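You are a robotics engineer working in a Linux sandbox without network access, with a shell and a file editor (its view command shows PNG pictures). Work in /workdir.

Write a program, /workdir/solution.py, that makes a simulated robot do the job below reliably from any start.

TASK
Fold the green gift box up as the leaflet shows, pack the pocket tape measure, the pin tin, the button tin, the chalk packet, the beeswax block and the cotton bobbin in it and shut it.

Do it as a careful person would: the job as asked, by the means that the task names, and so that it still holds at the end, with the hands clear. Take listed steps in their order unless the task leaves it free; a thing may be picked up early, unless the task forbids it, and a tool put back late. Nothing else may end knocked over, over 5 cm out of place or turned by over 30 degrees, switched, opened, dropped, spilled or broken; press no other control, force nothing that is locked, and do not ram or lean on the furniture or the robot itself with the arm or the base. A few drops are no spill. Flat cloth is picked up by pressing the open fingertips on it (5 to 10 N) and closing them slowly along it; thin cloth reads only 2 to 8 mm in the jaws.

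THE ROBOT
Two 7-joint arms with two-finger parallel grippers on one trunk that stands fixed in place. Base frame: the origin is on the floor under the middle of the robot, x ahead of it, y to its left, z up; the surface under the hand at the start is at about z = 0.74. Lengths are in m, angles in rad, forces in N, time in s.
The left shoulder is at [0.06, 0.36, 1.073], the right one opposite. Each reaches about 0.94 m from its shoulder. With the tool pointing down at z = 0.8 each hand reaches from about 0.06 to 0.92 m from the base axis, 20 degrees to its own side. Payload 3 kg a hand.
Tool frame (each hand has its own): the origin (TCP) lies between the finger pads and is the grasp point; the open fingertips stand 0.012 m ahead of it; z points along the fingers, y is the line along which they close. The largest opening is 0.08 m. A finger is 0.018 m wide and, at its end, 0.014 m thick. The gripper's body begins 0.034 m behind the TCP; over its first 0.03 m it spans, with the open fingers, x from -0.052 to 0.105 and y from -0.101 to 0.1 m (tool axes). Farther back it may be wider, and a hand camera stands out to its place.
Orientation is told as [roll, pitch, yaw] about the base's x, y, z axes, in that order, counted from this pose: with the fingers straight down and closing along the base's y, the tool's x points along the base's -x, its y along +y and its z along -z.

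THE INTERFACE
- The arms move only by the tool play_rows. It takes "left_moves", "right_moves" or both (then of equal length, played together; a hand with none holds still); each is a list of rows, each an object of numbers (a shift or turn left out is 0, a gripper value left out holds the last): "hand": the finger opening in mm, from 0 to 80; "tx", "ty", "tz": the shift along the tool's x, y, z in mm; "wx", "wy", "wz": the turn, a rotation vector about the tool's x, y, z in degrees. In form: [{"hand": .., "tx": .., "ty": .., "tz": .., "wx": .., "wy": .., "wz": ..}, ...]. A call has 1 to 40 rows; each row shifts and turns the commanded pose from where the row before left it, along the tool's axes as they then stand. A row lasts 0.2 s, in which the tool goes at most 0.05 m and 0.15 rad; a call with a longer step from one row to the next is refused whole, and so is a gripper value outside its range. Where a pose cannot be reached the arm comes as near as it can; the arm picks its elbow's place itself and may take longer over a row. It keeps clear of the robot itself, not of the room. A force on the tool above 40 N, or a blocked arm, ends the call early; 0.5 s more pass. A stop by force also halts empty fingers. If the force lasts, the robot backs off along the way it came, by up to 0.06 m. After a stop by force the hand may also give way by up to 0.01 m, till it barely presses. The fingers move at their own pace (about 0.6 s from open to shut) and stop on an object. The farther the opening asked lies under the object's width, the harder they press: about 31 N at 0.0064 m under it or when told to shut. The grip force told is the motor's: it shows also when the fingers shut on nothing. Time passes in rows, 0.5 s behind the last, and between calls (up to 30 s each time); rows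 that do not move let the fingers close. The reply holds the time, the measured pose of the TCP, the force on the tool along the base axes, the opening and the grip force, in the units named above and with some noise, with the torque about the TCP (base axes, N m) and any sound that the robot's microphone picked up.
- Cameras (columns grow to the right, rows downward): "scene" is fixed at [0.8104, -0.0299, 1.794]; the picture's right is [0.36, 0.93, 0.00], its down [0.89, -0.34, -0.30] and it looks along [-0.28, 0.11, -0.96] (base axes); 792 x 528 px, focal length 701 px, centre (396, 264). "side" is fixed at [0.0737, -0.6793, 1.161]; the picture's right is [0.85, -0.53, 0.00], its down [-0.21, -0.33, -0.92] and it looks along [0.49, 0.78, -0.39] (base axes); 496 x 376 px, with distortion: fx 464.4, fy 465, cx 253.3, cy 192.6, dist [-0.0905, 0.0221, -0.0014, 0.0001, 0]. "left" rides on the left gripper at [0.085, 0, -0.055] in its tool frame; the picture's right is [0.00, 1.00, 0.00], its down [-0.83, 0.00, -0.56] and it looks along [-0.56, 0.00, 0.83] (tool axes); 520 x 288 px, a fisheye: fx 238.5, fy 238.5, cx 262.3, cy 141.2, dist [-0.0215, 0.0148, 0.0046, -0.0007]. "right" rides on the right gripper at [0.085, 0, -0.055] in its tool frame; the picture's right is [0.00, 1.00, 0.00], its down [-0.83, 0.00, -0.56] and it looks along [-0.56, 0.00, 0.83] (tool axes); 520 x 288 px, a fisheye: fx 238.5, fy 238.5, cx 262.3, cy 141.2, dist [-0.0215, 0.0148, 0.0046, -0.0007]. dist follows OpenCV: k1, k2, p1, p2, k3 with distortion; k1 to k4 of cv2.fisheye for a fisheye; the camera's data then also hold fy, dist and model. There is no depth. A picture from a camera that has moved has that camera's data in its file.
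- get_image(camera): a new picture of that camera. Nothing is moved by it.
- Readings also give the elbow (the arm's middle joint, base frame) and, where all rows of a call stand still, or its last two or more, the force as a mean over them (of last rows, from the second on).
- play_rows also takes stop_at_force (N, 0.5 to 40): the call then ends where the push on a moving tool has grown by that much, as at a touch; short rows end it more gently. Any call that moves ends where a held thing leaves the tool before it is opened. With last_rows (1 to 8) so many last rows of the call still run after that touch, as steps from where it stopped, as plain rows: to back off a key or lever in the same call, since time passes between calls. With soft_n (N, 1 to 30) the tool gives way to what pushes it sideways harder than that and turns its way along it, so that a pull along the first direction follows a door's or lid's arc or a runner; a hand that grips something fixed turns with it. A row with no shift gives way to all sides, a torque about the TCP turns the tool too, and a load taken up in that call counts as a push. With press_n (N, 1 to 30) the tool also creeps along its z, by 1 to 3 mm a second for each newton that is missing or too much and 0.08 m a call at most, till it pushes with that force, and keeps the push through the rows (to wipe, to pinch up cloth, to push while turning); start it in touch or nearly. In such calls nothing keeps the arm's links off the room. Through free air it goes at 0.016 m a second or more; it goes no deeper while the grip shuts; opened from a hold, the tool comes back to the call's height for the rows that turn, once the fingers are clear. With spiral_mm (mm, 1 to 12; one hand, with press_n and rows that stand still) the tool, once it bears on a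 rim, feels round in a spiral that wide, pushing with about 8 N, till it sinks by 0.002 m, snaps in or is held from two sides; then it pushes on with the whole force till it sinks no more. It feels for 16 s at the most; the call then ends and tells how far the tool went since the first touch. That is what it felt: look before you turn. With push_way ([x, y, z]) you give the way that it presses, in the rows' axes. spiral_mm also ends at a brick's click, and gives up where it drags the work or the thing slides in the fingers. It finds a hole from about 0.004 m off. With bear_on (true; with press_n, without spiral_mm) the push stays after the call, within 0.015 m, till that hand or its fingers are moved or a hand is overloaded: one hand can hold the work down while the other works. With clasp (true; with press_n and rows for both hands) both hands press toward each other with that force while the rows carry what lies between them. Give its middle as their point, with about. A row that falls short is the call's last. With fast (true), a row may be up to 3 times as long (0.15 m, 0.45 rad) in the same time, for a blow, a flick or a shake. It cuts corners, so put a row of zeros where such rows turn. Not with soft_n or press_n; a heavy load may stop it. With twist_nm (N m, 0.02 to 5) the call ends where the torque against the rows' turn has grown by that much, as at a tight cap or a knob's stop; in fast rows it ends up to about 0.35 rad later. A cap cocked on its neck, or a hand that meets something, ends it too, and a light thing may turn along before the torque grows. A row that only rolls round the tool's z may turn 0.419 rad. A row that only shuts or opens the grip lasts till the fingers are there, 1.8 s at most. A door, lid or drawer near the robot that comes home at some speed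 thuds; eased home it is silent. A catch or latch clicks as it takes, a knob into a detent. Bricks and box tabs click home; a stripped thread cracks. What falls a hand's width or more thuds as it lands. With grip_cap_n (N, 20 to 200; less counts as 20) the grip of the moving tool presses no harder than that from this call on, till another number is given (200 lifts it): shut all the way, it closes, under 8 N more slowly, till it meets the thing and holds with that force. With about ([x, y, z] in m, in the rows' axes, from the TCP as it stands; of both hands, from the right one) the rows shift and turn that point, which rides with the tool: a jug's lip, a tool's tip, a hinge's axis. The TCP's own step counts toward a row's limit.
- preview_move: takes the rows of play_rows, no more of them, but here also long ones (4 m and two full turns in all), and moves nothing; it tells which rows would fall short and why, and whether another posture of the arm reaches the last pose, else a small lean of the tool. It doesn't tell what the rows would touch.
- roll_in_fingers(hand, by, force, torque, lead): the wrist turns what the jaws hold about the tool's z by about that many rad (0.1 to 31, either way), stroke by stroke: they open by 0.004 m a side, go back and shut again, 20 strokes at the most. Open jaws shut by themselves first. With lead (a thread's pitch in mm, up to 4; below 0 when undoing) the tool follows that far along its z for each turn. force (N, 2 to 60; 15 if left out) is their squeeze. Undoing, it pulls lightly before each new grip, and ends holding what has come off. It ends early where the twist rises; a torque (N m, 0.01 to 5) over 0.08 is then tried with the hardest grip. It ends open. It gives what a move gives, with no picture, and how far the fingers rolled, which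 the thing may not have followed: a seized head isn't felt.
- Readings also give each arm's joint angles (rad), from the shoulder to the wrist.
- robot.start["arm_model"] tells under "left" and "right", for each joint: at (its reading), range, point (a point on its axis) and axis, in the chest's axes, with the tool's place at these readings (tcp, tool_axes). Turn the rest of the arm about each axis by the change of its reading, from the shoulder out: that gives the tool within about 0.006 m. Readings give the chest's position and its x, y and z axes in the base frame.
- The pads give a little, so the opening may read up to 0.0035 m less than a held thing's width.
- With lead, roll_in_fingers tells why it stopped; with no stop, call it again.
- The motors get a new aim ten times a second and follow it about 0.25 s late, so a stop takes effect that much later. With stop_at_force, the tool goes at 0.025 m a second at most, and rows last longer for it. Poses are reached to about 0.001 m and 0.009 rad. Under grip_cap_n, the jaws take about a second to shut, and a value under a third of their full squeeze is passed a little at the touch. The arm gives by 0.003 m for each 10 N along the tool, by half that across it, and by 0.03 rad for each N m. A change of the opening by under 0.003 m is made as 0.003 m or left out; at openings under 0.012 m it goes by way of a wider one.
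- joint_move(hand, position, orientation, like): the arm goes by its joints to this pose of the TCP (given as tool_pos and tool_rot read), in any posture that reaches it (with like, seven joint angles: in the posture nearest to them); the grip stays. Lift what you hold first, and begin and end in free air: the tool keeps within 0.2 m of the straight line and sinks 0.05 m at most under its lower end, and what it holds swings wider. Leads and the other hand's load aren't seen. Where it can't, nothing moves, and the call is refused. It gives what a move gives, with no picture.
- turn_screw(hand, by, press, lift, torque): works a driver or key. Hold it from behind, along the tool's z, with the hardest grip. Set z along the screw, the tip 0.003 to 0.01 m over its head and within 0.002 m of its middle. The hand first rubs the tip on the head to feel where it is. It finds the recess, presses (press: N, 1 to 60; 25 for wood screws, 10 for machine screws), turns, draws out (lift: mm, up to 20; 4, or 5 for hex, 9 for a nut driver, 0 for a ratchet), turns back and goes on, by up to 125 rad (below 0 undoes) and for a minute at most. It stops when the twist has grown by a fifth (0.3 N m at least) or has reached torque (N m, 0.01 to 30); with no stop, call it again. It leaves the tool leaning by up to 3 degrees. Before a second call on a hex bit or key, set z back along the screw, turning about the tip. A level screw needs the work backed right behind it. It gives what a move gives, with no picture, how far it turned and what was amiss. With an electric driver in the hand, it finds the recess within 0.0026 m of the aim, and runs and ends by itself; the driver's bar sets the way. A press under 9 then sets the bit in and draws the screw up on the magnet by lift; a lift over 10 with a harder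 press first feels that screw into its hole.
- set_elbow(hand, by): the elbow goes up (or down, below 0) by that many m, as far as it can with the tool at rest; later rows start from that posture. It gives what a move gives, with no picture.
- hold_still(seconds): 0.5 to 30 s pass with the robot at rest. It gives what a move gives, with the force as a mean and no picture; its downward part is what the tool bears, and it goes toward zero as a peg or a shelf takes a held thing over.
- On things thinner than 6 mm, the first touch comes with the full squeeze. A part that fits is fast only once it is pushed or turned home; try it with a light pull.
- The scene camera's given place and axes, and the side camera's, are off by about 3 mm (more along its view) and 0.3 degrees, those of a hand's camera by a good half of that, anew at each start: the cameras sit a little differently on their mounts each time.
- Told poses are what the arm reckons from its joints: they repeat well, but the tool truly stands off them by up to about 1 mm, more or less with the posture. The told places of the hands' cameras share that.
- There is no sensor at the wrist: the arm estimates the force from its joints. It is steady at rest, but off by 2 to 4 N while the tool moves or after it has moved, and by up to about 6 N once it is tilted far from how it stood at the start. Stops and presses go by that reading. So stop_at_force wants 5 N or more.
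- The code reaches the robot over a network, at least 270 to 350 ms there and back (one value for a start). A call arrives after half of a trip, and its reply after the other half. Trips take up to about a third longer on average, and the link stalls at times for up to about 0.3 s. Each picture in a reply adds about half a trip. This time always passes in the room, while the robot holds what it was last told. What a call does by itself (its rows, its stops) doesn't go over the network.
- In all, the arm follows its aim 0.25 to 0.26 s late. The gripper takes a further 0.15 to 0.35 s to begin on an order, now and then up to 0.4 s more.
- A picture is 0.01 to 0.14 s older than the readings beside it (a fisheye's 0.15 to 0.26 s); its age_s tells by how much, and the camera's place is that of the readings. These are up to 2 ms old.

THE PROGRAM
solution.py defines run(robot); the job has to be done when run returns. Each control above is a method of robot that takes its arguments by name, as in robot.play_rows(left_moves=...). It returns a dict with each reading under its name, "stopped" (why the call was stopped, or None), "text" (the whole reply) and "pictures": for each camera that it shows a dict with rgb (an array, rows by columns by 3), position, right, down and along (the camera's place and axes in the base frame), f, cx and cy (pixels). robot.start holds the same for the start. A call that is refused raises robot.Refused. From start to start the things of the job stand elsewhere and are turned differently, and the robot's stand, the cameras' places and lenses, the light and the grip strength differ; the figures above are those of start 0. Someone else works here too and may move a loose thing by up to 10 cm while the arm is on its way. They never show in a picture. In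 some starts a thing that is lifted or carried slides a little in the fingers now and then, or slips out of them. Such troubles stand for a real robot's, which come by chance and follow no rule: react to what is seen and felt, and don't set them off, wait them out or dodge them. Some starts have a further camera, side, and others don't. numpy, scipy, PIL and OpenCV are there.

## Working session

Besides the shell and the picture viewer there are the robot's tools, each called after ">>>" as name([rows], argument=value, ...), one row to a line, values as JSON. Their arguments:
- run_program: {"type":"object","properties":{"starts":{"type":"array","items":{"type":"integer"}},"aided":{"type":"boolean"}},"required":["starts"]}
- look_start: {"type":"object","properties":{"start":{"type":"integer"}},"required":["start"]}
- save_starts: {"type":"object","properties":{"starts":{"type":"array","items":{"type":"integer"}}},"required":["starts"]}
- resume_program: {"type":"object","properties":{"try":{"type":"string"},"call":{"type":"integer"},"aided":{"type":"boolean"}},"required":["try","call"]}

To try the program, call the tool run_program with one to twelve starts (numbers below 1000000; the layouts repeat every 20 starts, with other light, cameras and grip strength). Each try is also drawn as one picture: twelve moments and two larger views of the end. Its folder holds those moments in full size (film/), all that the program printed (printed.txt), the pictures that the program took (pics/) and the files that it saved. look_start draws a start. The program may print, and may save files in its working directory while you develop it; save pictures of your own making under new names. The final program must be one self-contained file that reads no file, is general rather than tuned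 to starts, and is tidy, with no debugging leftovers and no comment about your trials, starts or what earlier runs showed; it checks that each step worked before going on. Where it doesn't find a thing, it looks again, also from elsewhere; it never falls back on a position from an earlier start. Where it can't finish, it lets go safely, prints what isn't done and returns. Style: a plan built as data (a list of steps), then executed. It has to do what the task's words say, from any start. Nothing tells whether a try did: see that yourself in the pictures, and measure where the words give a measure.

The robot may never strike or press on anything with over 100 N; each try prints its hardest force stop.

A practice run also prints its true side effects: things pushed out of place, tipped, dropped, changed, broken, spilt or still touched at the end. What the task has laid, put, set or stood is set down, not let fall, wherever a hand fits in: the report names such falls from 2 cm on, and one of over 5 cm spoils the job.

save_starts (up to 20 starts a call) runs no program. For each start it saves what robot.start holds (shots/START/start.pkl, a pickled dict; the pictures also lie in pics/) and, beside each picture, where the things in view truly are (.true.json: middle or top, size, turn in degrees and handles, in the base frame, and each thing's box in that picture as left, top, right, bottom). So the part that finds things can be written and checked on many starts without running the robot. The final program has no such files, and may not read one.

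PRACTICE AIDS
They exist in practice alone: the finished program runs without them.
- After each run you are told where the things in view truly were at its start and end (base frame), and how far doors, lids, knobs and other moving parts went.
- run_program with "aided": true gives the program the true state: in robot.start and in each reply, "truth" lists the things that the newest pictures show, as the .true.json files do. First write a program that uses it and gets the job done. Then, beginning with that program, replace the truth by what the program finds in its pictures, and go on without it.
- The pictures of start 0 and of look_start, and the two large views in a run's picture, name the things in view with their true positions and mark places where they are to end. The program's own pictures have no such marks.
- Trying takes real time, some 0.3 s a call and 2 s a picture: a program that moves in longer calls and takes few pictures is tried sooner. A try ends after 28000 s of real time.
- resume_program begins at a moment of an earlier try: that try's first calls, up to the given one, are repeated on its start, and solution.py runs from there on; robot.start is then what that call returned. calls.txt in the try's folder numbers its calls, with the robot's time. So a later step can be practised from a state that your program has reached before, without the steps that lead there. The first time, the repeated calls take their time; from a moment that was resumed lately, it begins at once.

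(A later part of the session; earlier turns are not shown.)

View /workdir/tmp/a.jpg

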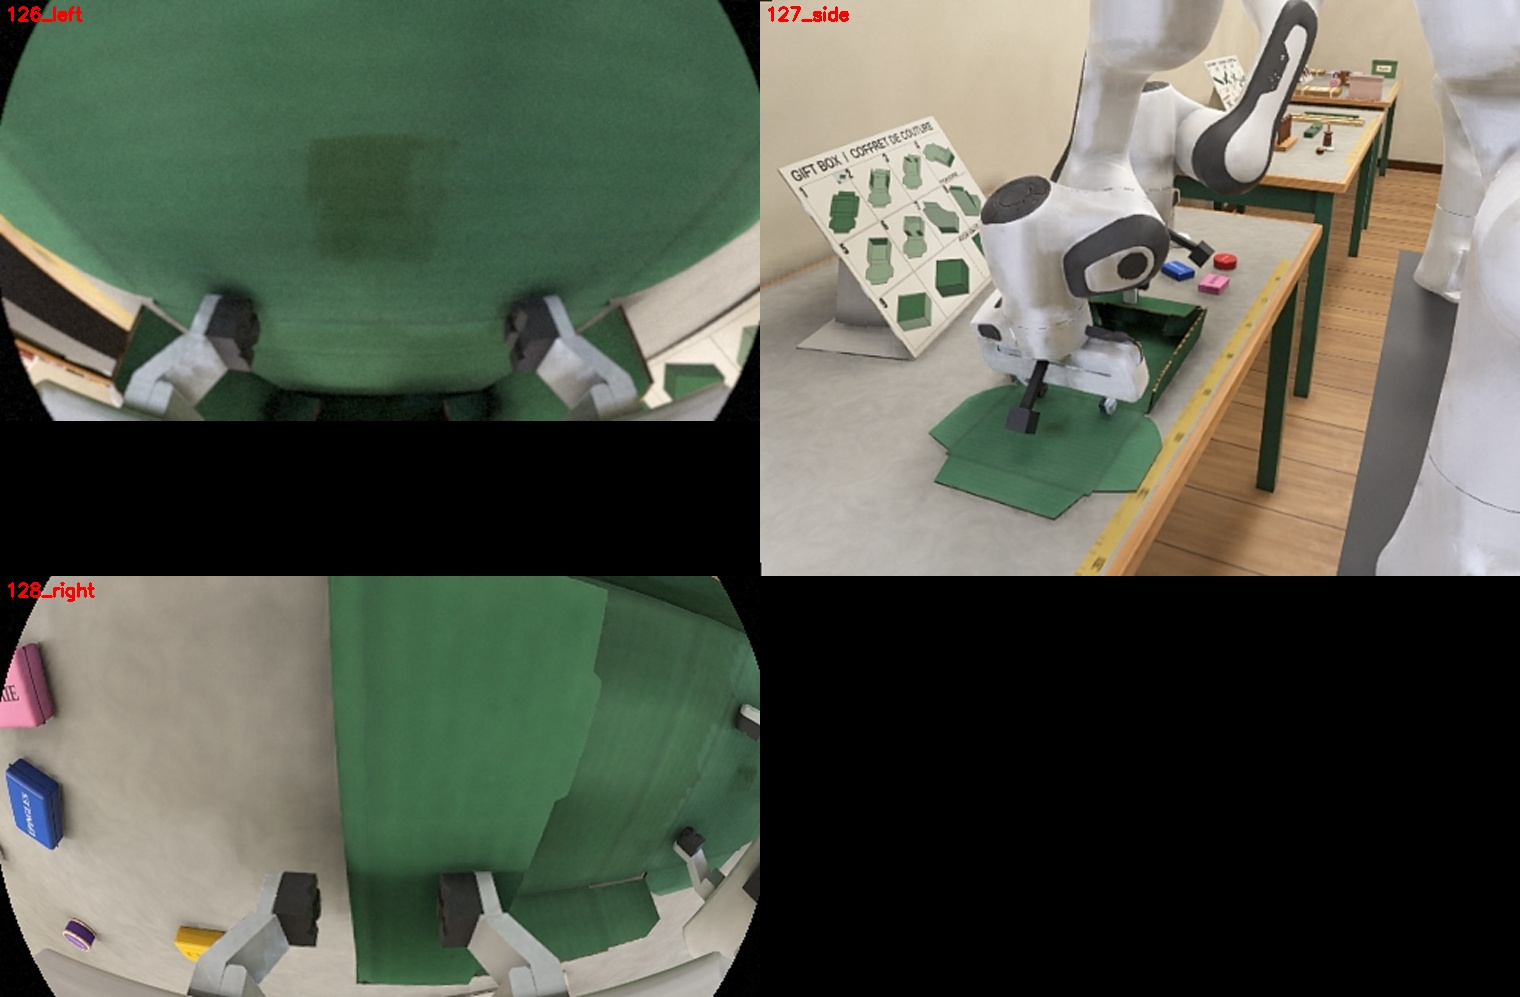

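```bash
cd /workdir && wc -l src/* dev/aid.py && cat src/p1_base.py src/p2_model.py src/p3_view.py
```

```text
   43 src/p1_base.py
  121 src/p2_model.py
  214 src/p3_view.py
   94 src/p4_things.py
  138 src/p5_arms.py
  155 src/p6_job.py
  406 src/p7_steps.py
   71 src/p8_plan.py
   85 dev/aid.py
 1327 total
"""Folds the green gift box, packs the six sewing things in it and shuts it.

Lengths are in mm and angles in degrees, except where they pass to or from the robot.
The box frame has its origin under the middle of the box's floor, Y toward the lid, X across and Z up.
"""
from contextlib import suppress
from dataclasses import dataclass, field, replace

import cv2
import numpy as np
from scipy.ndimage import map_coordinates
from scipy.spatial.distance import cdist
from scipy.spatial.transform import Rotation

TABLE = 740.0
EX, EY, EZ = np.eye(3)


class Trouble(Exception):
    """A step did not work."""


def turn(axis, degrees):
    return Rotation.from_rotvec(np.radians(degrees) * np.asarray(axis, float)).as_matrix()


def cos(degrees):
    return np.cos(np.radians(degrees))


def sin(degrees):
    return np.sin(np.radians(degrees))


def wrap(degrees, period=360):
    return (degrees + period / 2) % period - period / 2


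def sweep(start, end, step):
    """Values from start to end, both included, at most step apart."""
    return np.linspace(start, end, int(np.ceil(abs(end - start) / step)) + 1)


# ---------------------------------------------------------------- the box

CARD = 3.0
FLOOR_X, FLOOR_Y = 91.5, 81.6       # creases round the floor
WALL = 50.0                         # height of the walls
EAR_Y = 78.4                        # creases of the ears
LID_X, LID_Y, FLAP_Y = 87.2, 131.7, 284.5
WING, FLAP, FRONT = 41.8, 41.5, 105.4       # lengths from crease to free edge


@dataclass
class Panel:
    parent: str
    hinge: tuple        # a point of the crease in the flat blank
    out: tuple          # the way in which the panel leaves the crease
    outline: list       # anticlockwise


def make_panels():
    def across(*half):
        return list(half) + [(-x, y) for x, y in reversed(half)]

    panels = {
        'floor': Panel(None, (0, 0), (0, 1), across((FLOOR_X, -FLOOR_Y), (FLOOR_X, FLOOR_Y))),
        'front wall': Panel('floor', (0, -FLOOR_Y), (0, -1), across((92, -131.5), (92, -FLOOR_Y))),
        'wall top': Panel('front wall', (0, -131.5), (0, -1), across((88, -138.2), (88, -131.5))),
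        'inner wall': Panel('wall top', (0, -138.2), (0, -1), across((86, -187), (88, -138.2))),
        'back wall': Panel('floor', (0, FLOOR_Y), (0, 1), across((92, FLOOR_Y), (92, LID_Y))),
        'lid': Panel('back wall', (0, LID_Y), (0, 1), across((LID_X, LID_Y), (LID_X, FLAP_Y))),
        'flap': Panel('lid', (0, FLAP_Y), (0, 1), across((81, FLAP_Y), (78.5, 308), (71, 326))),
    }
    for s, side in ((1, 'far'), (-1, 'near')):
        def mirrored(*points):
            return [(s * x, y) for x, y in points[::s]]

        wall = f'{side} side'
        panels[wall] = Panel('floor', (s * FLOOR_X, 0), (s, 0), mirrored(
            (FLOOR_X, -EAR_Y), (141.5, -EAR_Y), (141.5, EAR_Y), (FLOOR_X, EAR_Y)))
        panels[f'{side} front ear'] = Panel(wall, (0, -EAR_Y), (0, -1), mirrored(
            (94.5, -138), (130, -138), (140, -120), (140, -EAR_Y), (94.5, -EAR_Y)))
        panels[f'{side} back ear'] = Panel(wall, (0, EAR_Y), (0, 1), mirrored(
            (94.5, EAR_Y), (140, EAR_Y), (140, 117), (130, 135), (94.5, 135)))
        panels[f'{side} wing'] = Panel('lid', (s * LID_X, 0), (s, 0), mirrored(
            (LID_X, 137.5), (108, 148), (122, 166), (129, 190), (129, 262), (LID_X, 278)))
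    return panels


PANELS = make_panels()


@dataclass
class Box:
    """Where the box stands and how far each crease is folded."""
    x: float
    y: float
    yaw: float
    fold: dict = field(default_factory=dict)

    @property
    def axes(self):
        return turn(EZ, self.yaw)

    def to_base(self, points):
        return np.asarray(points, float) @ self.axes.T + (self.x, self.y, TABLE)

    def to_box(self, points):
        return (np.asarray(points, float) - (self.x, self.y, TABLE)) @ self.axes

    def folded(self, angles):
        return replace(self, fold={**self.fold, **angles})

    def frames(self):
        """For each panel, the turn and shift that take it from the flat blank to the base frame."""
        frames = {None: (self.axes, np.array([self.x, self.y, TABLE]))}
        for name, panel in PANELS.items():
            rot = turn(np.cross([*panel.out, 0], EZ), self.fold.get(name, 0))
            hinge = np.array([*panel.hinge, CARD / 2])
            parent_rot, parent_shift = frames[panel.parent]
            frames[name] = parent_rot @ rot, parent_rot @ (hinge - rot @ hinge) + parent_shift
        return frames

    def place(self, names, points):
        """Base-frame places of points of the flat blank, each riding on its named panel."""
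        placed = np.empty_like(points)
        for name, (rot, shift) in self.frames().items():
            placed[names == name] = points[names == name] @ rot.T + shift
        return placed

    def first_hit(self, eye, rays):
        """How many lengths along each ray from the eye the card is met; inf where it is not."""
        first = np.full(len(rays), np.inf)
        frames = self.frames()
        for name, panel in PANELS.items():
            rot, shift = frames[name]
            start, way = (eye - shift) @ rot, rays @ rot
            corners = np.array(panel.outline)
            sides = np.roll(corners, -1, 0) - corners
            for face in (0, CARD):
                depth = (face - start[2]) / (way[:, 2] + 1e-12)
                to = (start[:2] + depth[:, None] * way[:, :2])[:, None] - corners
                inside = (sides[:, 0] * to[..., 1] >= sides[:, 1] * to[..., 0]).all(1) & (depth > 0)
                first[inside] = np.minimum(first, depth)[inside]
        return first

    def rim(self, eye, only=PANELS, step=5):
        """Points along the panels' outlines, on the faces turned to the eye: names, points and outward ways."""
        names, points, ways = [], [], []
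        frames = self.frames()
        for name in only:
            rot, shift = frames[name]
            face = CARD if ((eye - shift) @ rot)[2] > CARD / 2 else 0
            corners = np.array([(x, y, face) for x, y in PANELS[name].outline], float)
            for a, b in zip(corners, np.roll(corners, -1, 0)):
                length = np.linalg.norm(b - a)
                for along in np.arange(3 + (length - 6) % step / 2, length - 2.9, step):
                    names.append(name)
                    points.append(a + (b - a) * along / length)
                    ways.append(np.cross((b - a) / length, EZ))
        return np.array(names), np.array(points), np.array(ways)


# ---------------------------------------------------------------- pictures

class View:
    """One picture and its camera. mount corrects the camera's told place (mm) and axes (degrees)."""

    def __init__(self, picture, mount=np.zeros(6)):
        self.picture = picture
        rgb = cv2.GaussianBlur(np.asarray(picture['rgb'], np.float32), (0, 0), 0.7)
        grey = (np.ptp(rgb, axis=2) < 0.25 * rgb.max(2)) & (rgb.max(2) > 60)
        table = np.median(rgb[grey], 0) if grey.sum() > 1000 else np.float32(128)
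        red, green, blue = np.moveaxis(rgb * 128 / table, 2, 0)
        self.hsv = cv2.cvtColor(rgb / table, cv2.COLOR_RGB2HSV)
        self.green = green - (red + blue) / 2
        self.is_card = np.clip(((green - np.maximum(red, blue)) / (green + 8) - 0.08) / 0.12, 0, 1)
        self.free = 1 - cv2.dilate((rgb.max(2) < 6).astype(np.uint8), np.ones((5, 5)))
        self.remount(mount)

    def remount(self, mount):
        told = np.array([self.picture[k] for k in ('right', 'down', 'along')], float)
        self.eye = 1000 * np.asarray(self.picture['position']) + mount[:3] @ told
        self.axes = turn(mount[3:], 1) @ told

    def project(self, points):
        p = self.picture
        x, y, z = np.moveaxis((np.asarray(points, float) - self.eye) @ self.axes.T, -1, 0)
        if p.get('model') == 'fisheye':
            r = np.hypot(x, y) + 1e-9
            angle = np.minimum(np.arctan2(r, z), 1.5)
            scale = angle * np.polyval([*p['dist'][::-1], 1], angle ** 2) / r
            u, v = x * scale, y * scale
        else:
            u, v = x / np.maximum(z, 1), y / np.maximum(z, 1)
            if 'dist' in p:
                k1, k2, p1, p2, k3 = p['dist']
                r2 = np.minimum(u * u + v * v, 1.5)
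                scale = np.polyval([k3, k2, k1, 1], r2)
                u, v = (u * scale + 2 * p1 * u * v + p2 * (r2 + 2 * u * u),
                        v * scale + p1 * (r2 + 2 * v * v) + 2 * p2 * u * v)
        return np.stack([p['f'] * u + p['cx'], p.get('fy', p['f']) * v + p['cy']], -1)

    @staticmethod
    def sample(image, pixels, outside=0):
        return map_coordinates(image, [pixels[..., 1], pixels[..., 0]], float, order=1, cval=outside)

    def shows(self, pixels):
        return self.sample(self.free, pixels) > 0.99

    def hide(self, corners):
        """Marks what lies behind the convex body with these corners as not seen."""
        corners = np.asarray(corners)
        steps = np.linspace(0, 1, 7)[:, None, None, None]
        points = (corners[:, None] * steps + corners * (1 - steps)).reshape(-1, 3)
        points = points[(points - self.eye) @ self.axes[2] > 5]
        if len(points) > 2:
            hull = cv2.convexHull(np.clip(self.project(points), -3000, 3000).astype(np.int32))
            cv2.fillConvexPoly(self.free, hull, 0)

    def coloured(self, hue, spread, saturation):
        return (abs(wrap(self.hsv[..., 0] - hue)) < spread) & (self.hsv[..., 1] > saturation)

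    def marks(self, mask, points):
        """Which of the points show in the picture within the mask."""
        return self.sample(np.float32(mask) * self.free, self.project(points)) > 0.5


def level_grid(x0, x1, y0, y1, z, step):
    xs, ys = np.meshgrid(np.arange(x0, x1, step), np.arange(y0, y1, step), indexing='ij')
    return np.stack([xs, ys, np.full(xs.shape, z)], -1).astype(float)


# ---------------------------------------------------------------- finding the box

def rim_pixels(view, box, names, points, ways):
    """Pixels of rim points, and the unit normals that lead out of their panels in the picture."""
    pixels = view.project(box.place(names, points))
    along = view.project(box.place(names, points + np.cross(EZ, ways))) - pixels
    out = view.project(box.place(names, points + ways)) - pixels
    normals = along[:, ::-1] * (1, -1) / (np.linalg.norm(along, axis=1, keepdims=True) + 1e-9)
    return pixels, normals * np.sign((normals * out).sum(1))[:, None]


def silhouette(view, box):
    """The rim points at which the card ends against what lies behind the box."""
    names, points, ways = box.rim(view.eye)
    pixels, normals = rim_pixels(view, box, names, points, ways)
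    rays = box.place(names, points) - view.eye
    across = np.cross(box.place(names, points + np.cross(EZ, ways)) - view.eye - rays, rays)
    across *= (np.linalg.norm(rays, axis=1) / view.picture['f'] / np.linalg.norm(across, axis=1))[:, None]
    across *= np.sign(((view.project(view.eye + rays + across) - pixels) * normals).sum(1))[:, None]
    keep = view.shows(pixels - 3 * normals) & view.shows(pixels + 3 * normals)
    keep &= box.first_hit(view.eye, rays - 0.3 * across) > 0.97
    keep &= np.isfinite(box.first_hit(view.eye, rays - 3 * across))
    for gap in (3, 6):
        keep &= np.isinf(box.first_hit(view.eye, rays + gap * across))
    return names[keep], points[keep], ways[keep]


def find_edges(view, pixels, normals, reach):
    """How far along each normal the green ends, in pixels; nan where it doesn't within reach."""
    steps = np.arange(-reach - 3, reach + 3.01, 0.25)
    lines = pixels[:, None] + steps[:, None] * normals[:, None]
    green, card = view.sample(view.green, lines), view.sample(view.is_card, lines)
    middle = slice(12, -12)
    fall = (green[:, 8:-16] - green[:, 16:-8]) * (card[:, :-24] > 0.6) * (card[:, 24:] < 0.4)
    best = fall.argmax(1)
    near = np.clip(best[:, None] + np.arange(-6, 7), 0, fall.shape[1] - 1)
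    weight = np.maximum(np.take_along_axis(fall, near, 1) - 0.5 * fall.max(1, keepdims=True), 0) + 1e-9
    offsets = (steps[middle][near] * weight).sum(1) / weight.sum(1)
    return np.where((fall.max(1) > 4) & (abs(offsets) < reach - 0.3), offsets, np.nan)


def fit_box(views, box, creases=(), mounts=None, reaches=(9, 6, 4, 3, 3)):
    """Fits the box's place, the named creases and, given mounts, one camera's mount to the views' edges.

    Returns the box and the share of its silhouette that was found where it should be.
    """
    guess = np.array([box.x, box.y, box.yaw, *(box.fold.get(c, 0) for c in creases),
                      *(() if mounts is None else mounts)], float)
    spread = np.array([15, 15, 5] + [12] * len(creases) + ([] if mounts is None else [1.5, 1.5, 2.5, 0.2, 0.2, 0.2]))
    prior = guess.copy()

    def state(values):
        for view in views if mounts is not None else ():
            view.remount(values[-6:])
        return replace(box, x=values[0], y=values[1], yaw=values[2]).folded(dict(zip(creases, values[3:])))

    share = 0
    for reach in reaches:
        now, matches, expected = state(guess), [], 0
        for view in views:
            names, points, ways = silhouette(view, now)
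            expected += len(names)
            pixels, normals = rim_pixels(view, now, names, points, ways)
            offsets = find_edges(view, pixels, normals, reach)
            ok = np.isfinite(offsets)
            matches.append((view, names[ok], points[ok], (pixels + offsets[:, None] * normals)[ok], normals[ok]))

        def misses(values):
            trial = state(values)
            return np.concatenate([((view.project(trial.place(names, points)) - edges) * normals).sum(1)
                                   for view, names, points, edges, normals in matches])

        miss = misses(guess)
        if len(miss) < 15:
            return box, 0
        slope = np.column_stack([(misses(guess + 0.01 * unit) - miss) / 0.01 for unit in np.eye(len(guess))])
        step = np.zeros(len(guess))
        for scale in (reach, reach / 2, reach / 3, reach / 4):
            weight = 0.15 / (1 + ((miss + slope @ step) / scale) ** 2) ** 2
            step = np.linalg.solve(slope.T @ (weight[:, None] * slope) + np.diag(spread ** -2.0),
                                   (prior - guess) / spread ** 2 - slope.T @ (weight * miss))
        guess += step
        share = (abs(miss + slope @ step) < 2).sum() / max(expected, 40)
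    if mounts is not None:
        mounts[:] = guess[-6:]
    return state(guess), share


def search_box(view, box, span, turn_span):
    """The place within span and turn_span of the box at which its shape fits the picture best."""
    names, points, ways = box.rim(view.eye, step=14)
    inner = box.place(names, points - 7 * ways)
    outer = box.place(names, points + 14 * ways)
    outer = outer[np.isinf(box.first_hit(view.eye, outer - view.eye))]
    evidence = np.where(view.free > 0, view.is_card - 0.5, 0)
    local = box.to_box(np.vstack([inner, outer]))
    weight = np.r_[np.full(len(inner), 1 / len(inner)), np.full(len(outer), -1 / len(outer))]
    for step, turn_step in ((max(span / 10, 4), 4), (3, 1.5)):
        shifts = level_grid(-span, span + 1, -span, span + 1, 0, step).reshape(-1, 1, 3)
        found = []
        for yaw in box.yaw + sweep(-turn_span, turn_span, turn_step):
            pixels = view.project(replace(box, yaw=yaw).to_base(local) + shifts)
            scores = view.sample(evidence, pixels) @ weight
            found.append((scores.max(), *shifts[scores.argmax(), 0, :2], yaw))
        score, dx, dy, yaw = max(found)
        box, span, turn_span = replace(box, x=box.x + dx, y=box.y + dy, yaw=yaw), step, turn_step
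    return box, score


def find_blank(view):
    """The flat blank, from the largest green patch on the table; None if there is none."""
    step = 4
    grid = level_grid(150, 1000, -600, 800, TABLE + CARD, step)
    green = np.uint8(view.marks(view.is_card, grid))
    count, labels, stats, _ = cv2.connectedComponentsWithStats(cv2.morphologyEx(green, cv2.MORPH_OPEN, np.ones((5, 5))))
    if count < 2 or stats[1:, cv2.CC_STAT_AREA].max() * step ** 2 < 30000:
        return None
    points = grid[labels == 1 + stats[1:, cv2.CC_STAT_AREA].argmax()][:, :2]
    long_way = np.linalg.eigh(np.cov(points.T))[1][:, 1]
    found = []
    for way in (long_way, -long_way):
        x, y = points.mean(0) - 60 * way
        found.append(search_box(view, Box(x, y, np.degrees(np.arctan2(-way[0], way[1]))), 70, 20))
    return max(found, key=lambda pair: pair[1])[0]


def measure_crease(view, box, name):
    """The angle at which the panel's free edges show best."""
    panel, angles = PANELS[name], np.arange(-2, 125, 2)
    moving, scores = [name], []
    for other, child in PANELS.items():
        moving += [other] * (child.parent in moving)
    for angle in angles:
        trial = box.folded({name: angle})
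        names, points, ways = trial.rim(view.eye, moving, 4)
        free = (points[:, :2] - panel.hinge) @ panel.out > 12
        rays = trial.place(names, points - ways) - view.eye
        pixels, normals = rim_pixels(view, trial, names, points, ways)
        seen = free & (trial.first_hit(view.eye, rays) > 0.96) & view.shows(pixels)
        inside, outside = (view.sample(view.is_card, pixels + gap * normals) for gap in (-2.5, 1.2))
        scores.append(((inside - outside) * seen).sum() / max(seen.sum(), 0.5 * free.sum()))
    return angles[np.argmax(scores)]
```

```bash
cd /workdir && cat src/p4_things.py src/p5_arms.py src/p6_job.py
```

```text
# ---------------------------------------------------------------- finding the things, the table's edge and the leaflet

@dataclass
class Thing:
    name: str
    size: tuple         # length, width and height; a round thing is as long as wide
    colour: tuple       # hue, its spread and the least saturation; None for white
    goal: tuple         # its place in the box
    grip: float         # the hand's heading in the box as it sets the thing down
    nudge: float = 0    # the last stretch toward a side wall, which is pushed: the open hand doesn't fit there
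    rim: float = 0      # the width of a rim of another colour

    @property
    def round(self):
        return self.size[0] == self.size[1]

    @property
    def radius(self):
        return self.size[0] / 2 if self.round else np.hypot(*self.size[:2]) / 2


THINGS = [
    Thing('pocket tape measure', (50, 50, 18), None, (-53, -31), 90, -18),
    Thing('pin tin', (56, 38, 17), (226, 15, 0.42), (-59, 35), 90, -18),
    Thing('button tin', (45, 45, 18), (-1, 11, 0.5), (55, -33), 90, 18),
    Thing('chalk packet', (52, 40, 16), (319, 24, 0.2), (58, 36), 90, 18),
    Thing('beeswax block', (44, 30, 18), (44, 10, 0.66), (-1, 40), 90),
    Thing('cotton bobbin', (36, 36, 19), (264, 16, 0.4), (2, -22), 0, rim=4),
]


@dataclass
class Sighting:
    middle: np.ndarray
    yaw: float          # of the long side
    misfit: float       # how far its size is from the thing's


def find_thing(view, thing, near=(600, -100), span=480, floor=TABLE):
    """The thing, lying flat at that height within span of a place; None if it doesn't show whole."""
    length, width, height = np.subtract(thing.size, (2 * thing.rim, 2 * thing.rim, 0))
    step = 1.5 if span > 200 else 0.75
    grid = level_grid(near[0] - span, near[0] + span, near[1] - span, near[1] + span, floor + height, step)
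    pixels = view.project(grid)
    if thing.colour:
        mask = view.coloured(*thing.colour)
    else:
        around = cv2.medianBlur(np.uint8(np.clip(80 * view.hsv[..., 2], 0, 255)), 151) / 80
        mask = (view.hsv[..., 1] < 0.25) & (view.hsv[..., 2] > 1.3 * np.maximum(around, 0.7))
    patches = np.uint8(view.sample(np.float32(mask), pixels) > 0.5)
    patches = cv2.morphologyEx(cv2.morphologyEx(patches, cv2.MORPH_CLOSE, np.ones((3, 3))), cv2.MORPH_OPEN, np.ones((3, 3)))
    hidden = cv2.dilate(np.uint8(~view.shows(pixels)), np.ones((3, 3)), borderType=cv2.BORDER_CONSTANT, borderValue=1)
    found = []
    for contour in cv2.findContours(patches, cv2.RETR_EXTERNAL, cv2.CHAIN_APPROX_NONE)[0]:
        columns, rows = contour[:, 0].T
        if cv2.contourArea(contour) * step ** 2 < 0.4 * length * width or hidden[rows, columns].any():
            continue
        # The patch holds the thing's top and its sides. Its footprint is where the patch, cast on the height of
        # the top, overlaps the patch cast on the height of the lowest coloured part.
        top = cv2.convexHull(np.float32(grid[rows, columns, :2]))
        depth = height if thing.colour and not thing.rim else height / 2
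        foot = np.float32(top + (top - view.eye[:2]) * depth / (view.eye[2] - floor - height))
        area, footprint = cv2.intersectConvexConvex(top, foot)
        if area < 0.4 * length * width:
            continue
        middle, sides, yaw = cv2.minAreaRect(footprint)
        sides = np.add(sides, step)
        filled = area / np.prod(sides) / (0.75 if thing.round else 0.88)
        misfit = np.hypot(max(sides) / length - 1, min(sides) / width - 1) + abs(filled - 1)
        found.append(Sighting(np.array(middle), wrap(yaw + 90 * (sides[1] > sides[0]), 180), misfit))
    best = min(found, key=lambda sighting: sighting.misfit, default=None)
    return best if best and best.misfit < 0.5 else None


def find_table_edge(views, box):
    """Points of the table's near edge, where its wooden rim begins."""
    grid = level_grid(120, box.x, -250, 600, TABLE, 3)
    points = []
    for view in views:
        wood = cv2.erode(np.uint8(view.marks(view.coloured(27, 9, 0.3), grid)), np.ones((3, 5)))
        columns = np.flatnonzero(wood.any(0))
        points += list(grid[len(grid) - 1 - wood[::-1].argmax(0)[columns], columns, :2] - (10, 0))
    return np.array(points).reshape(-1, 2)


def find_leaflet(view, box):
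    """Points under the leaflet's green drawings."""
    grid = level_grid(box.x, 1100, -300, 800, TABLE + 12, 5)
    points = grid[cv2.erode(np.uint8(view.marks(view.is_card, grid)), np.ones((2, 2))) > 0]
    for shift in (-15 * EX, 0 * EX, 15 * EY, -15 * EY):
        points = points[np.isinf(box.first_hit(view.eye, points + shift - view.eye))]
    return points[:, :2]


# ---------------------------------------------------------------- the arms

OTHER = {'left': 'right', 'right': 'left'}
SHOULDER = {'left': np.array([60.0, 360.0]), 'right': np.array([60.0, -360.0])}
DOWN = np.diag([-1.0, 1.0, -1.0])
TIP, FINGER = 12.0, 14.0        # how far the fingertips stand ahead of the TCP, and their thickness


def heading(yaw, about_x=0, about_y=0):
    """The tool's axes: fingers down, turned by yaw, then leant about the x and y axes."""
    return turn(EX, about_x) @ turn(EY, about_y) @ turn(EZ, yaw) @ DOWN


def block(xs, ys, zs):
    return np.array([(x, y, z) for x in xs for y in ys for z in zs], float)


@dataclass
class Pose:
    pos: np.ndarray
    rot: np.ndarray
    opening: float = None       # None leaves the jaws as they are

    def shifted(self, by):
        return Pose(self.pos + by, self.rot)

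    def at_height(self, height):
        return self.shifted((TABLE + height - self.pos[2]) * EZ)

    def line_to(self, end, step, count=None):
        """The poses of the rows that lead to end; the jaws get their order in the first."""
        shift, spin = end.pos - self.pos, Rotation.from_matrix(self.rot.T @ end.rot).as_rotvec(degrees=True)
        count = count or int(np.ceil(max(np.linalg.norm(shift) / step, np.linalg.norm(spin) / min(7.5, 3 * step), 0.5)))
        return [Pose(self.pos + shift * k / count, self.rot @ turn(spin, k / count), end.opening if k == 1 else None)
                for k in range(1, count + 1)]


class Arms:
    def __init__(self, robot):
        self.robot, self.reading = robot, robot.start
        self.aim = {hand: self.pose(hand) for hand in OTHER}
        self.clicks = 0

    def pose(self, hand):
        rot = Rotation.from_euler('xyz', self.reading[f'{hand}_tool_rot']).as_matrix() @ DOWN
        return Pose(1000 * np.array(self.reading[f'{hand}_tool_pos']), rot)

    def opening(self, hand):
        return 1000 * self.reading[f'{hand}_grip_width']

    def force(self, hand):
        return np.array(self.reading[f'{hand}_force'])

    def settle(self, *hands):
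        """Takes the hands' measured poses as those from which the next rows start."""
        for hand in hands:
            self.aim[hand] = self.pose(hand)

    def note(self, reading):
        self.reading = reading
        self.clicks += sum(line.count('click') for line in reading['text'].split('\n') if 'heard' in line)

    def play(self, paths, **options):
        """Plays one pose a row for each hand. Returns whether a touch that was asked for ended it."""
        for first in range(0, max(map(len, paths.values())), 40):
            moves = {f'{hand}_moves': [self.row(hand, pose) for pose in poses[first:first + 40]]
                     for hand, poses in paths.items()}
            self.note(self.robot.play_rows(**moves, **options))
            if self.reading['stopped']:
                self.settle(*OTHER)
                if 'stop_at_force' in options:
                    return True
                raise Trouble(self.reading['stopped'])
            if 'out of reach' in self.reading['text']:
                missed = max(np.linalg.norm(self.pose(hand).pos - self.aim[hand].pos) for hand in paths)
                self.settle(*paths)
                if missed > 8:
                    raise Trouble('a pose is out of reach')
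        return False

    def row(self, hand, pose):
        last, self.aim[hand] = self.aim[hand], pose
        spin = Rotation.from_matrix(last.rot.T @ pose.rot).as_rotvec(degrees=True)
        row = dict(zip(('tx', 'ty', 'tz', 'wx', 'wy', 'wz'), map(float, (*(pose.pos - last.pos) @ last.rot, *spin))))
        return row if pose.opening is None else {**row, 'hand': float(pose.opening)}

    def move(self, hand, poses, step=40, **options):
        """Goes through the poses in straight lines, at most step mm a row."""
        rows = []
        for start, end in zip([self.aim[hand], *poses], poses):
            rows += start.line_to(end, step)
        return self.play({hand: rows}, **options)

    def travel(self, hand, pose, height=150):
        """Goes up, across at that height over the table or higher, and down to the pose."""
        start = self.aim[hand]
        way = [end.at_height(max(height, end.pos[2] - TABLE)) for end in (start, pose)]
        self.move(hand, [way[0], replace(way[1], opening=pose.opening), pose, pose])

    def rise(self, hand, by, step=40):
        self.move(hand, [self.aim[hand].shifted(by * EZ)], step)

    def jaws(self, hand, opening, rows=2, **options):
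        self.play({hand: [replace(self.aim[hand], opening=opening)] * rows}, **options)

    def wait(self, seconds):
        self.note(self.robot.hold_still(seconds=seconds))

    def press(self, hand, poses, force, **options):
        """Presses straight down with that force while the hand goes through the poses."""
        self.play({hand: poses}, press_n=force, push_way=(-self.aim[hand].rot[2]).tolist(), **options)
        self.settle(hand)

    def let_up(self, hand):
        """Eases off what the hand bears on. A stop on the way has taken the push off, too."""
        height = self.pose(hand).pos[2]
        for _ in range(3):
            self.settle(hand)
            with suppress(Trouble):
                self.rise(hand, 20, 6)
            if self.pose(hand).pos[2] > height + 8:
                break
        self.settle(hand)

    def parts(self, hand):
        """The corners of convex bodies that cover the hand and its forearm."""
        pose, half = self.pose(hand), self.opening(hand) / 2
        bodies = [block((-25, 25), (y, y + 26), (-32, -100)) for y in range(-104, 104, 26)]
        for s in (1, -1):
            bodies.append(np.vstack([block((-10, 10), (s * (half - 2), s * (half + 16)), (13, -10)),
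                                     block((-13, 13), (s * (half - 2), s * (half + 32)), (-34,))]))
        rear = [block((-55, 108), (-25, 25), (-42, -100)), block((-60, 60), (-60, 60), (-100, -330))]
        bodies, rear = ([part @ pose.rot.T + pose.pos for part in parts] for parts in (bodies, rear))
        cube = block(*[(-70, 70)] * 3)
        forearm = np.vstack([cube + pose.pos - 260 * pose.rot[:, 2], cube + 1000 * np.array(self.reading[f'{hand}_elbow'])])
        return bodies, rear + [forearm]


# ---------------------------------------------------------------- what is known, and how it is kept up to date

@dataclass(frozen=True)
class Hold:
    """One hand's open fingertips bear on the card, so that the other hand can work."""
    hand: str
    spot: tuple
    opening: float
    force: float
    lean: float


FACING = {'left': -90, 'right': 90}         # headings at which each hand's camera looks toward the other hand
PARKED = {'left': (0, 420, 200), 'right': (0, -200, 200)}


class Job:
    def __init__(self, robot):
        self.robot, self.arms = robot, Arms(robot)
        self.mounts = {hand: np.zeros(6) for hand in OTHER}
        self.box = self.holding = self.looked = None
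        self.places = {}            # of the things that are still on the table
        self.edge = self.leaflet = np.zeros((0, 2))

    def pose(self, point, rot, spot=(0, 0, TIP), opening=None):
        """The pose, with axes given in the box frame, that brings a spot of the tool to a point of the box frame."""
        rot = self.box.axes @ rot
        return Pose(self.box.to_base(point) - rot @ spot, rot, opening)

    def station(self, hand, point, yaw=None):
        self.arms.travel(hand, self.pose(point, heading(FACING[hand] if yaw is None else yaw), (0, 0, 0), 0), point[2])

    def view(self, camera):
        view = View(self.robot.get_image(camera=camera)['pictures'][camera], self.mounts.get(camera, np.zeros(6)))
        for hand in OTHER:
            front, rear = self.arms.parts(hand)
            for part in front + rear * (hand != camera):
                view.hide(part)
        return view

    def look(self, hand, *changed):
        """Measures the box anew through the hand's camera. changed names creases that may stand at any angle."""
        view, box = self.view(hand), self.box
        for wide in (False, True):
            if wide:
                box = search_box(view, self.box, 120, 24)[0]
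            for name in changed:
                box = box.folded({name: measure_crease(view, box, name)})
            box, share = fit_box([view], box, [name for name in box.fold if name not in FIXED])
            if share > 0.45:
                self.box = box
                return view
        raise Trouble('the box does not look as it should')

    def angle(self, name):
        return self.box.fold.get(name, 0)

    def expect(self, angles):
        self.box = self.box.folded(angles)

    def take_hold(self, hold):
        """Changes over to this hold, or to none."""
        if hold == self.holding:
            return
        self.let_go()
        self.looked = None
        if hold:
            x, y, z = hold.spot
            self.station(OTHER[hold.hand], PARKED[OTHER[hold.hand]])
            self.station(hold.hand, (x, y, 200))
            self.look(hold.hand)
            rot = heading(FACING[hold.hand], hold.lean * np.sign(FACING[hold.hand]))
            pose = self.pose((x, y, z + 4.5), rot, (9 if hold.lean else 0, 0, TIP), hold.opening)
            self.arms.move(hold.hand, [replace(pose.at_height(130), opening=hold.opening), pose])
            self.holding = hold
            self.arms.press(hold.hand, [pose] * 8, hold.force, bear_on=True)
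            if not -10 < self.arms.pose(hold.hand).pos[2] - pose.pos[2] < 3:
                raise Trouble('the card is not where the fingers should bear on it')

    def let_go(self):
        if self.holding:
            hand, self.holding = self.holding.hand, None
            self.arms.let_up(hand)
            self.arms.rise(hand, 90)

    def clear(self):
        """Takes both hands straight up and then apart."""
        self.holding = self.looked = None
        for hand in sorted(OTHER, key=lambda hand: -self.arms.pose(hand).pos[2]):
            self.arms.let_up(hand)
            pose = self.arms.aim[hand]
            above = pose.at_height(max(200, pose.pos[2] - TABLE))
            with suppress(Trouble):
                self.arms.move(hand, [above, above.shifted(-100 * np.sign(FACING[hand]) * EY)])


FIXED = ('wall top', 'inner wall')


def look_from(job, hand, x, y, height, yaw):
    job.arms.travel(hand, Pose(np.array([x, y, TABLE + height]), heading(yaw), 80), height)
    return job.view(hand)


def locate_blank(job):
    for place in (None, (430, 400), (430, 200), (600, 300)):
        view = look_from(job, 'left', *place, 300, -90) if place else job.view('left')
        box = find_blank(view)
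        if box:
            box, share = fit_box([view], box)
            if share > 0.6:
                return box
    raise Trouble('the blank is not to be seen')


def locate_things(job, things, views=()):
    """Notes where the things lie, looking from more and more places till all have been seen."""
    views, places = list(views), [(540, -130, 90), (500, -350, 90), (380, -200, 0), (580, -150, 0), (580, 50, 0), (480, -550, 90)]
    while True:
        for thing in things:
            found = [sighting for sighting in (find_thing(view, thing) for view in views) if sighting]
            job.places[thing.name] = min(found, key=lambda sighting: sighting.misfit, default=None)
        missing = [thing.name for thing in things if not job.places[thing.name] or job.places[thing.name].misfit > 0.3]
        if not missing or not places:
            break
        x, y, yaw = places.pop(0)
        views.append(look_from(job, 'right', x, y, 260, yaw))
    for name in missing:
        if not job.places[name]:
            del job.places[name]
            raise Trouble(f'the {name} is not to be seen')


def survey(job):
    """Finds everything, and learns from several views of the blank how each hand's camera truly sits."""
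    job.box = locate_blank(job)
    views = {}
    for hand, spots in (('left', ((0, 60, -90), (-60, 40, 0), (-30, 220, -45))),
                        ('right', ((-40, -130, 45), (-60, -30, 0), (0, -150, 90)))):
        views[hand] = []
        for x, y, yaw in spots:
            x, y, _ = job.box.to_base((x, y, 0))
            views[hand].append(look_from(job, hand, max(x, 400), y, 230, yaw))
        mount = np.zeros(6)
        box, share = fit_box(views[hand], job.box, mounts=mount)
        if share < 0.6:
            raise Trouble('the blank does not look as it should')
        job.box, job.mounts[hand] = box, mount
        if hand == 'left':
            job.arms.travel(hand, Pose(np.array([430, box.y + 380, TABLE + 230]), heading(-90)))
    job.edge = find_table_edge([views['left'][0], views['right'][0]], job.box)
    job.leaflet = np.vstack([find_leaflet(view, job.box) for view in views['left'][:2]])
    locate_things(job, THINGS)
```

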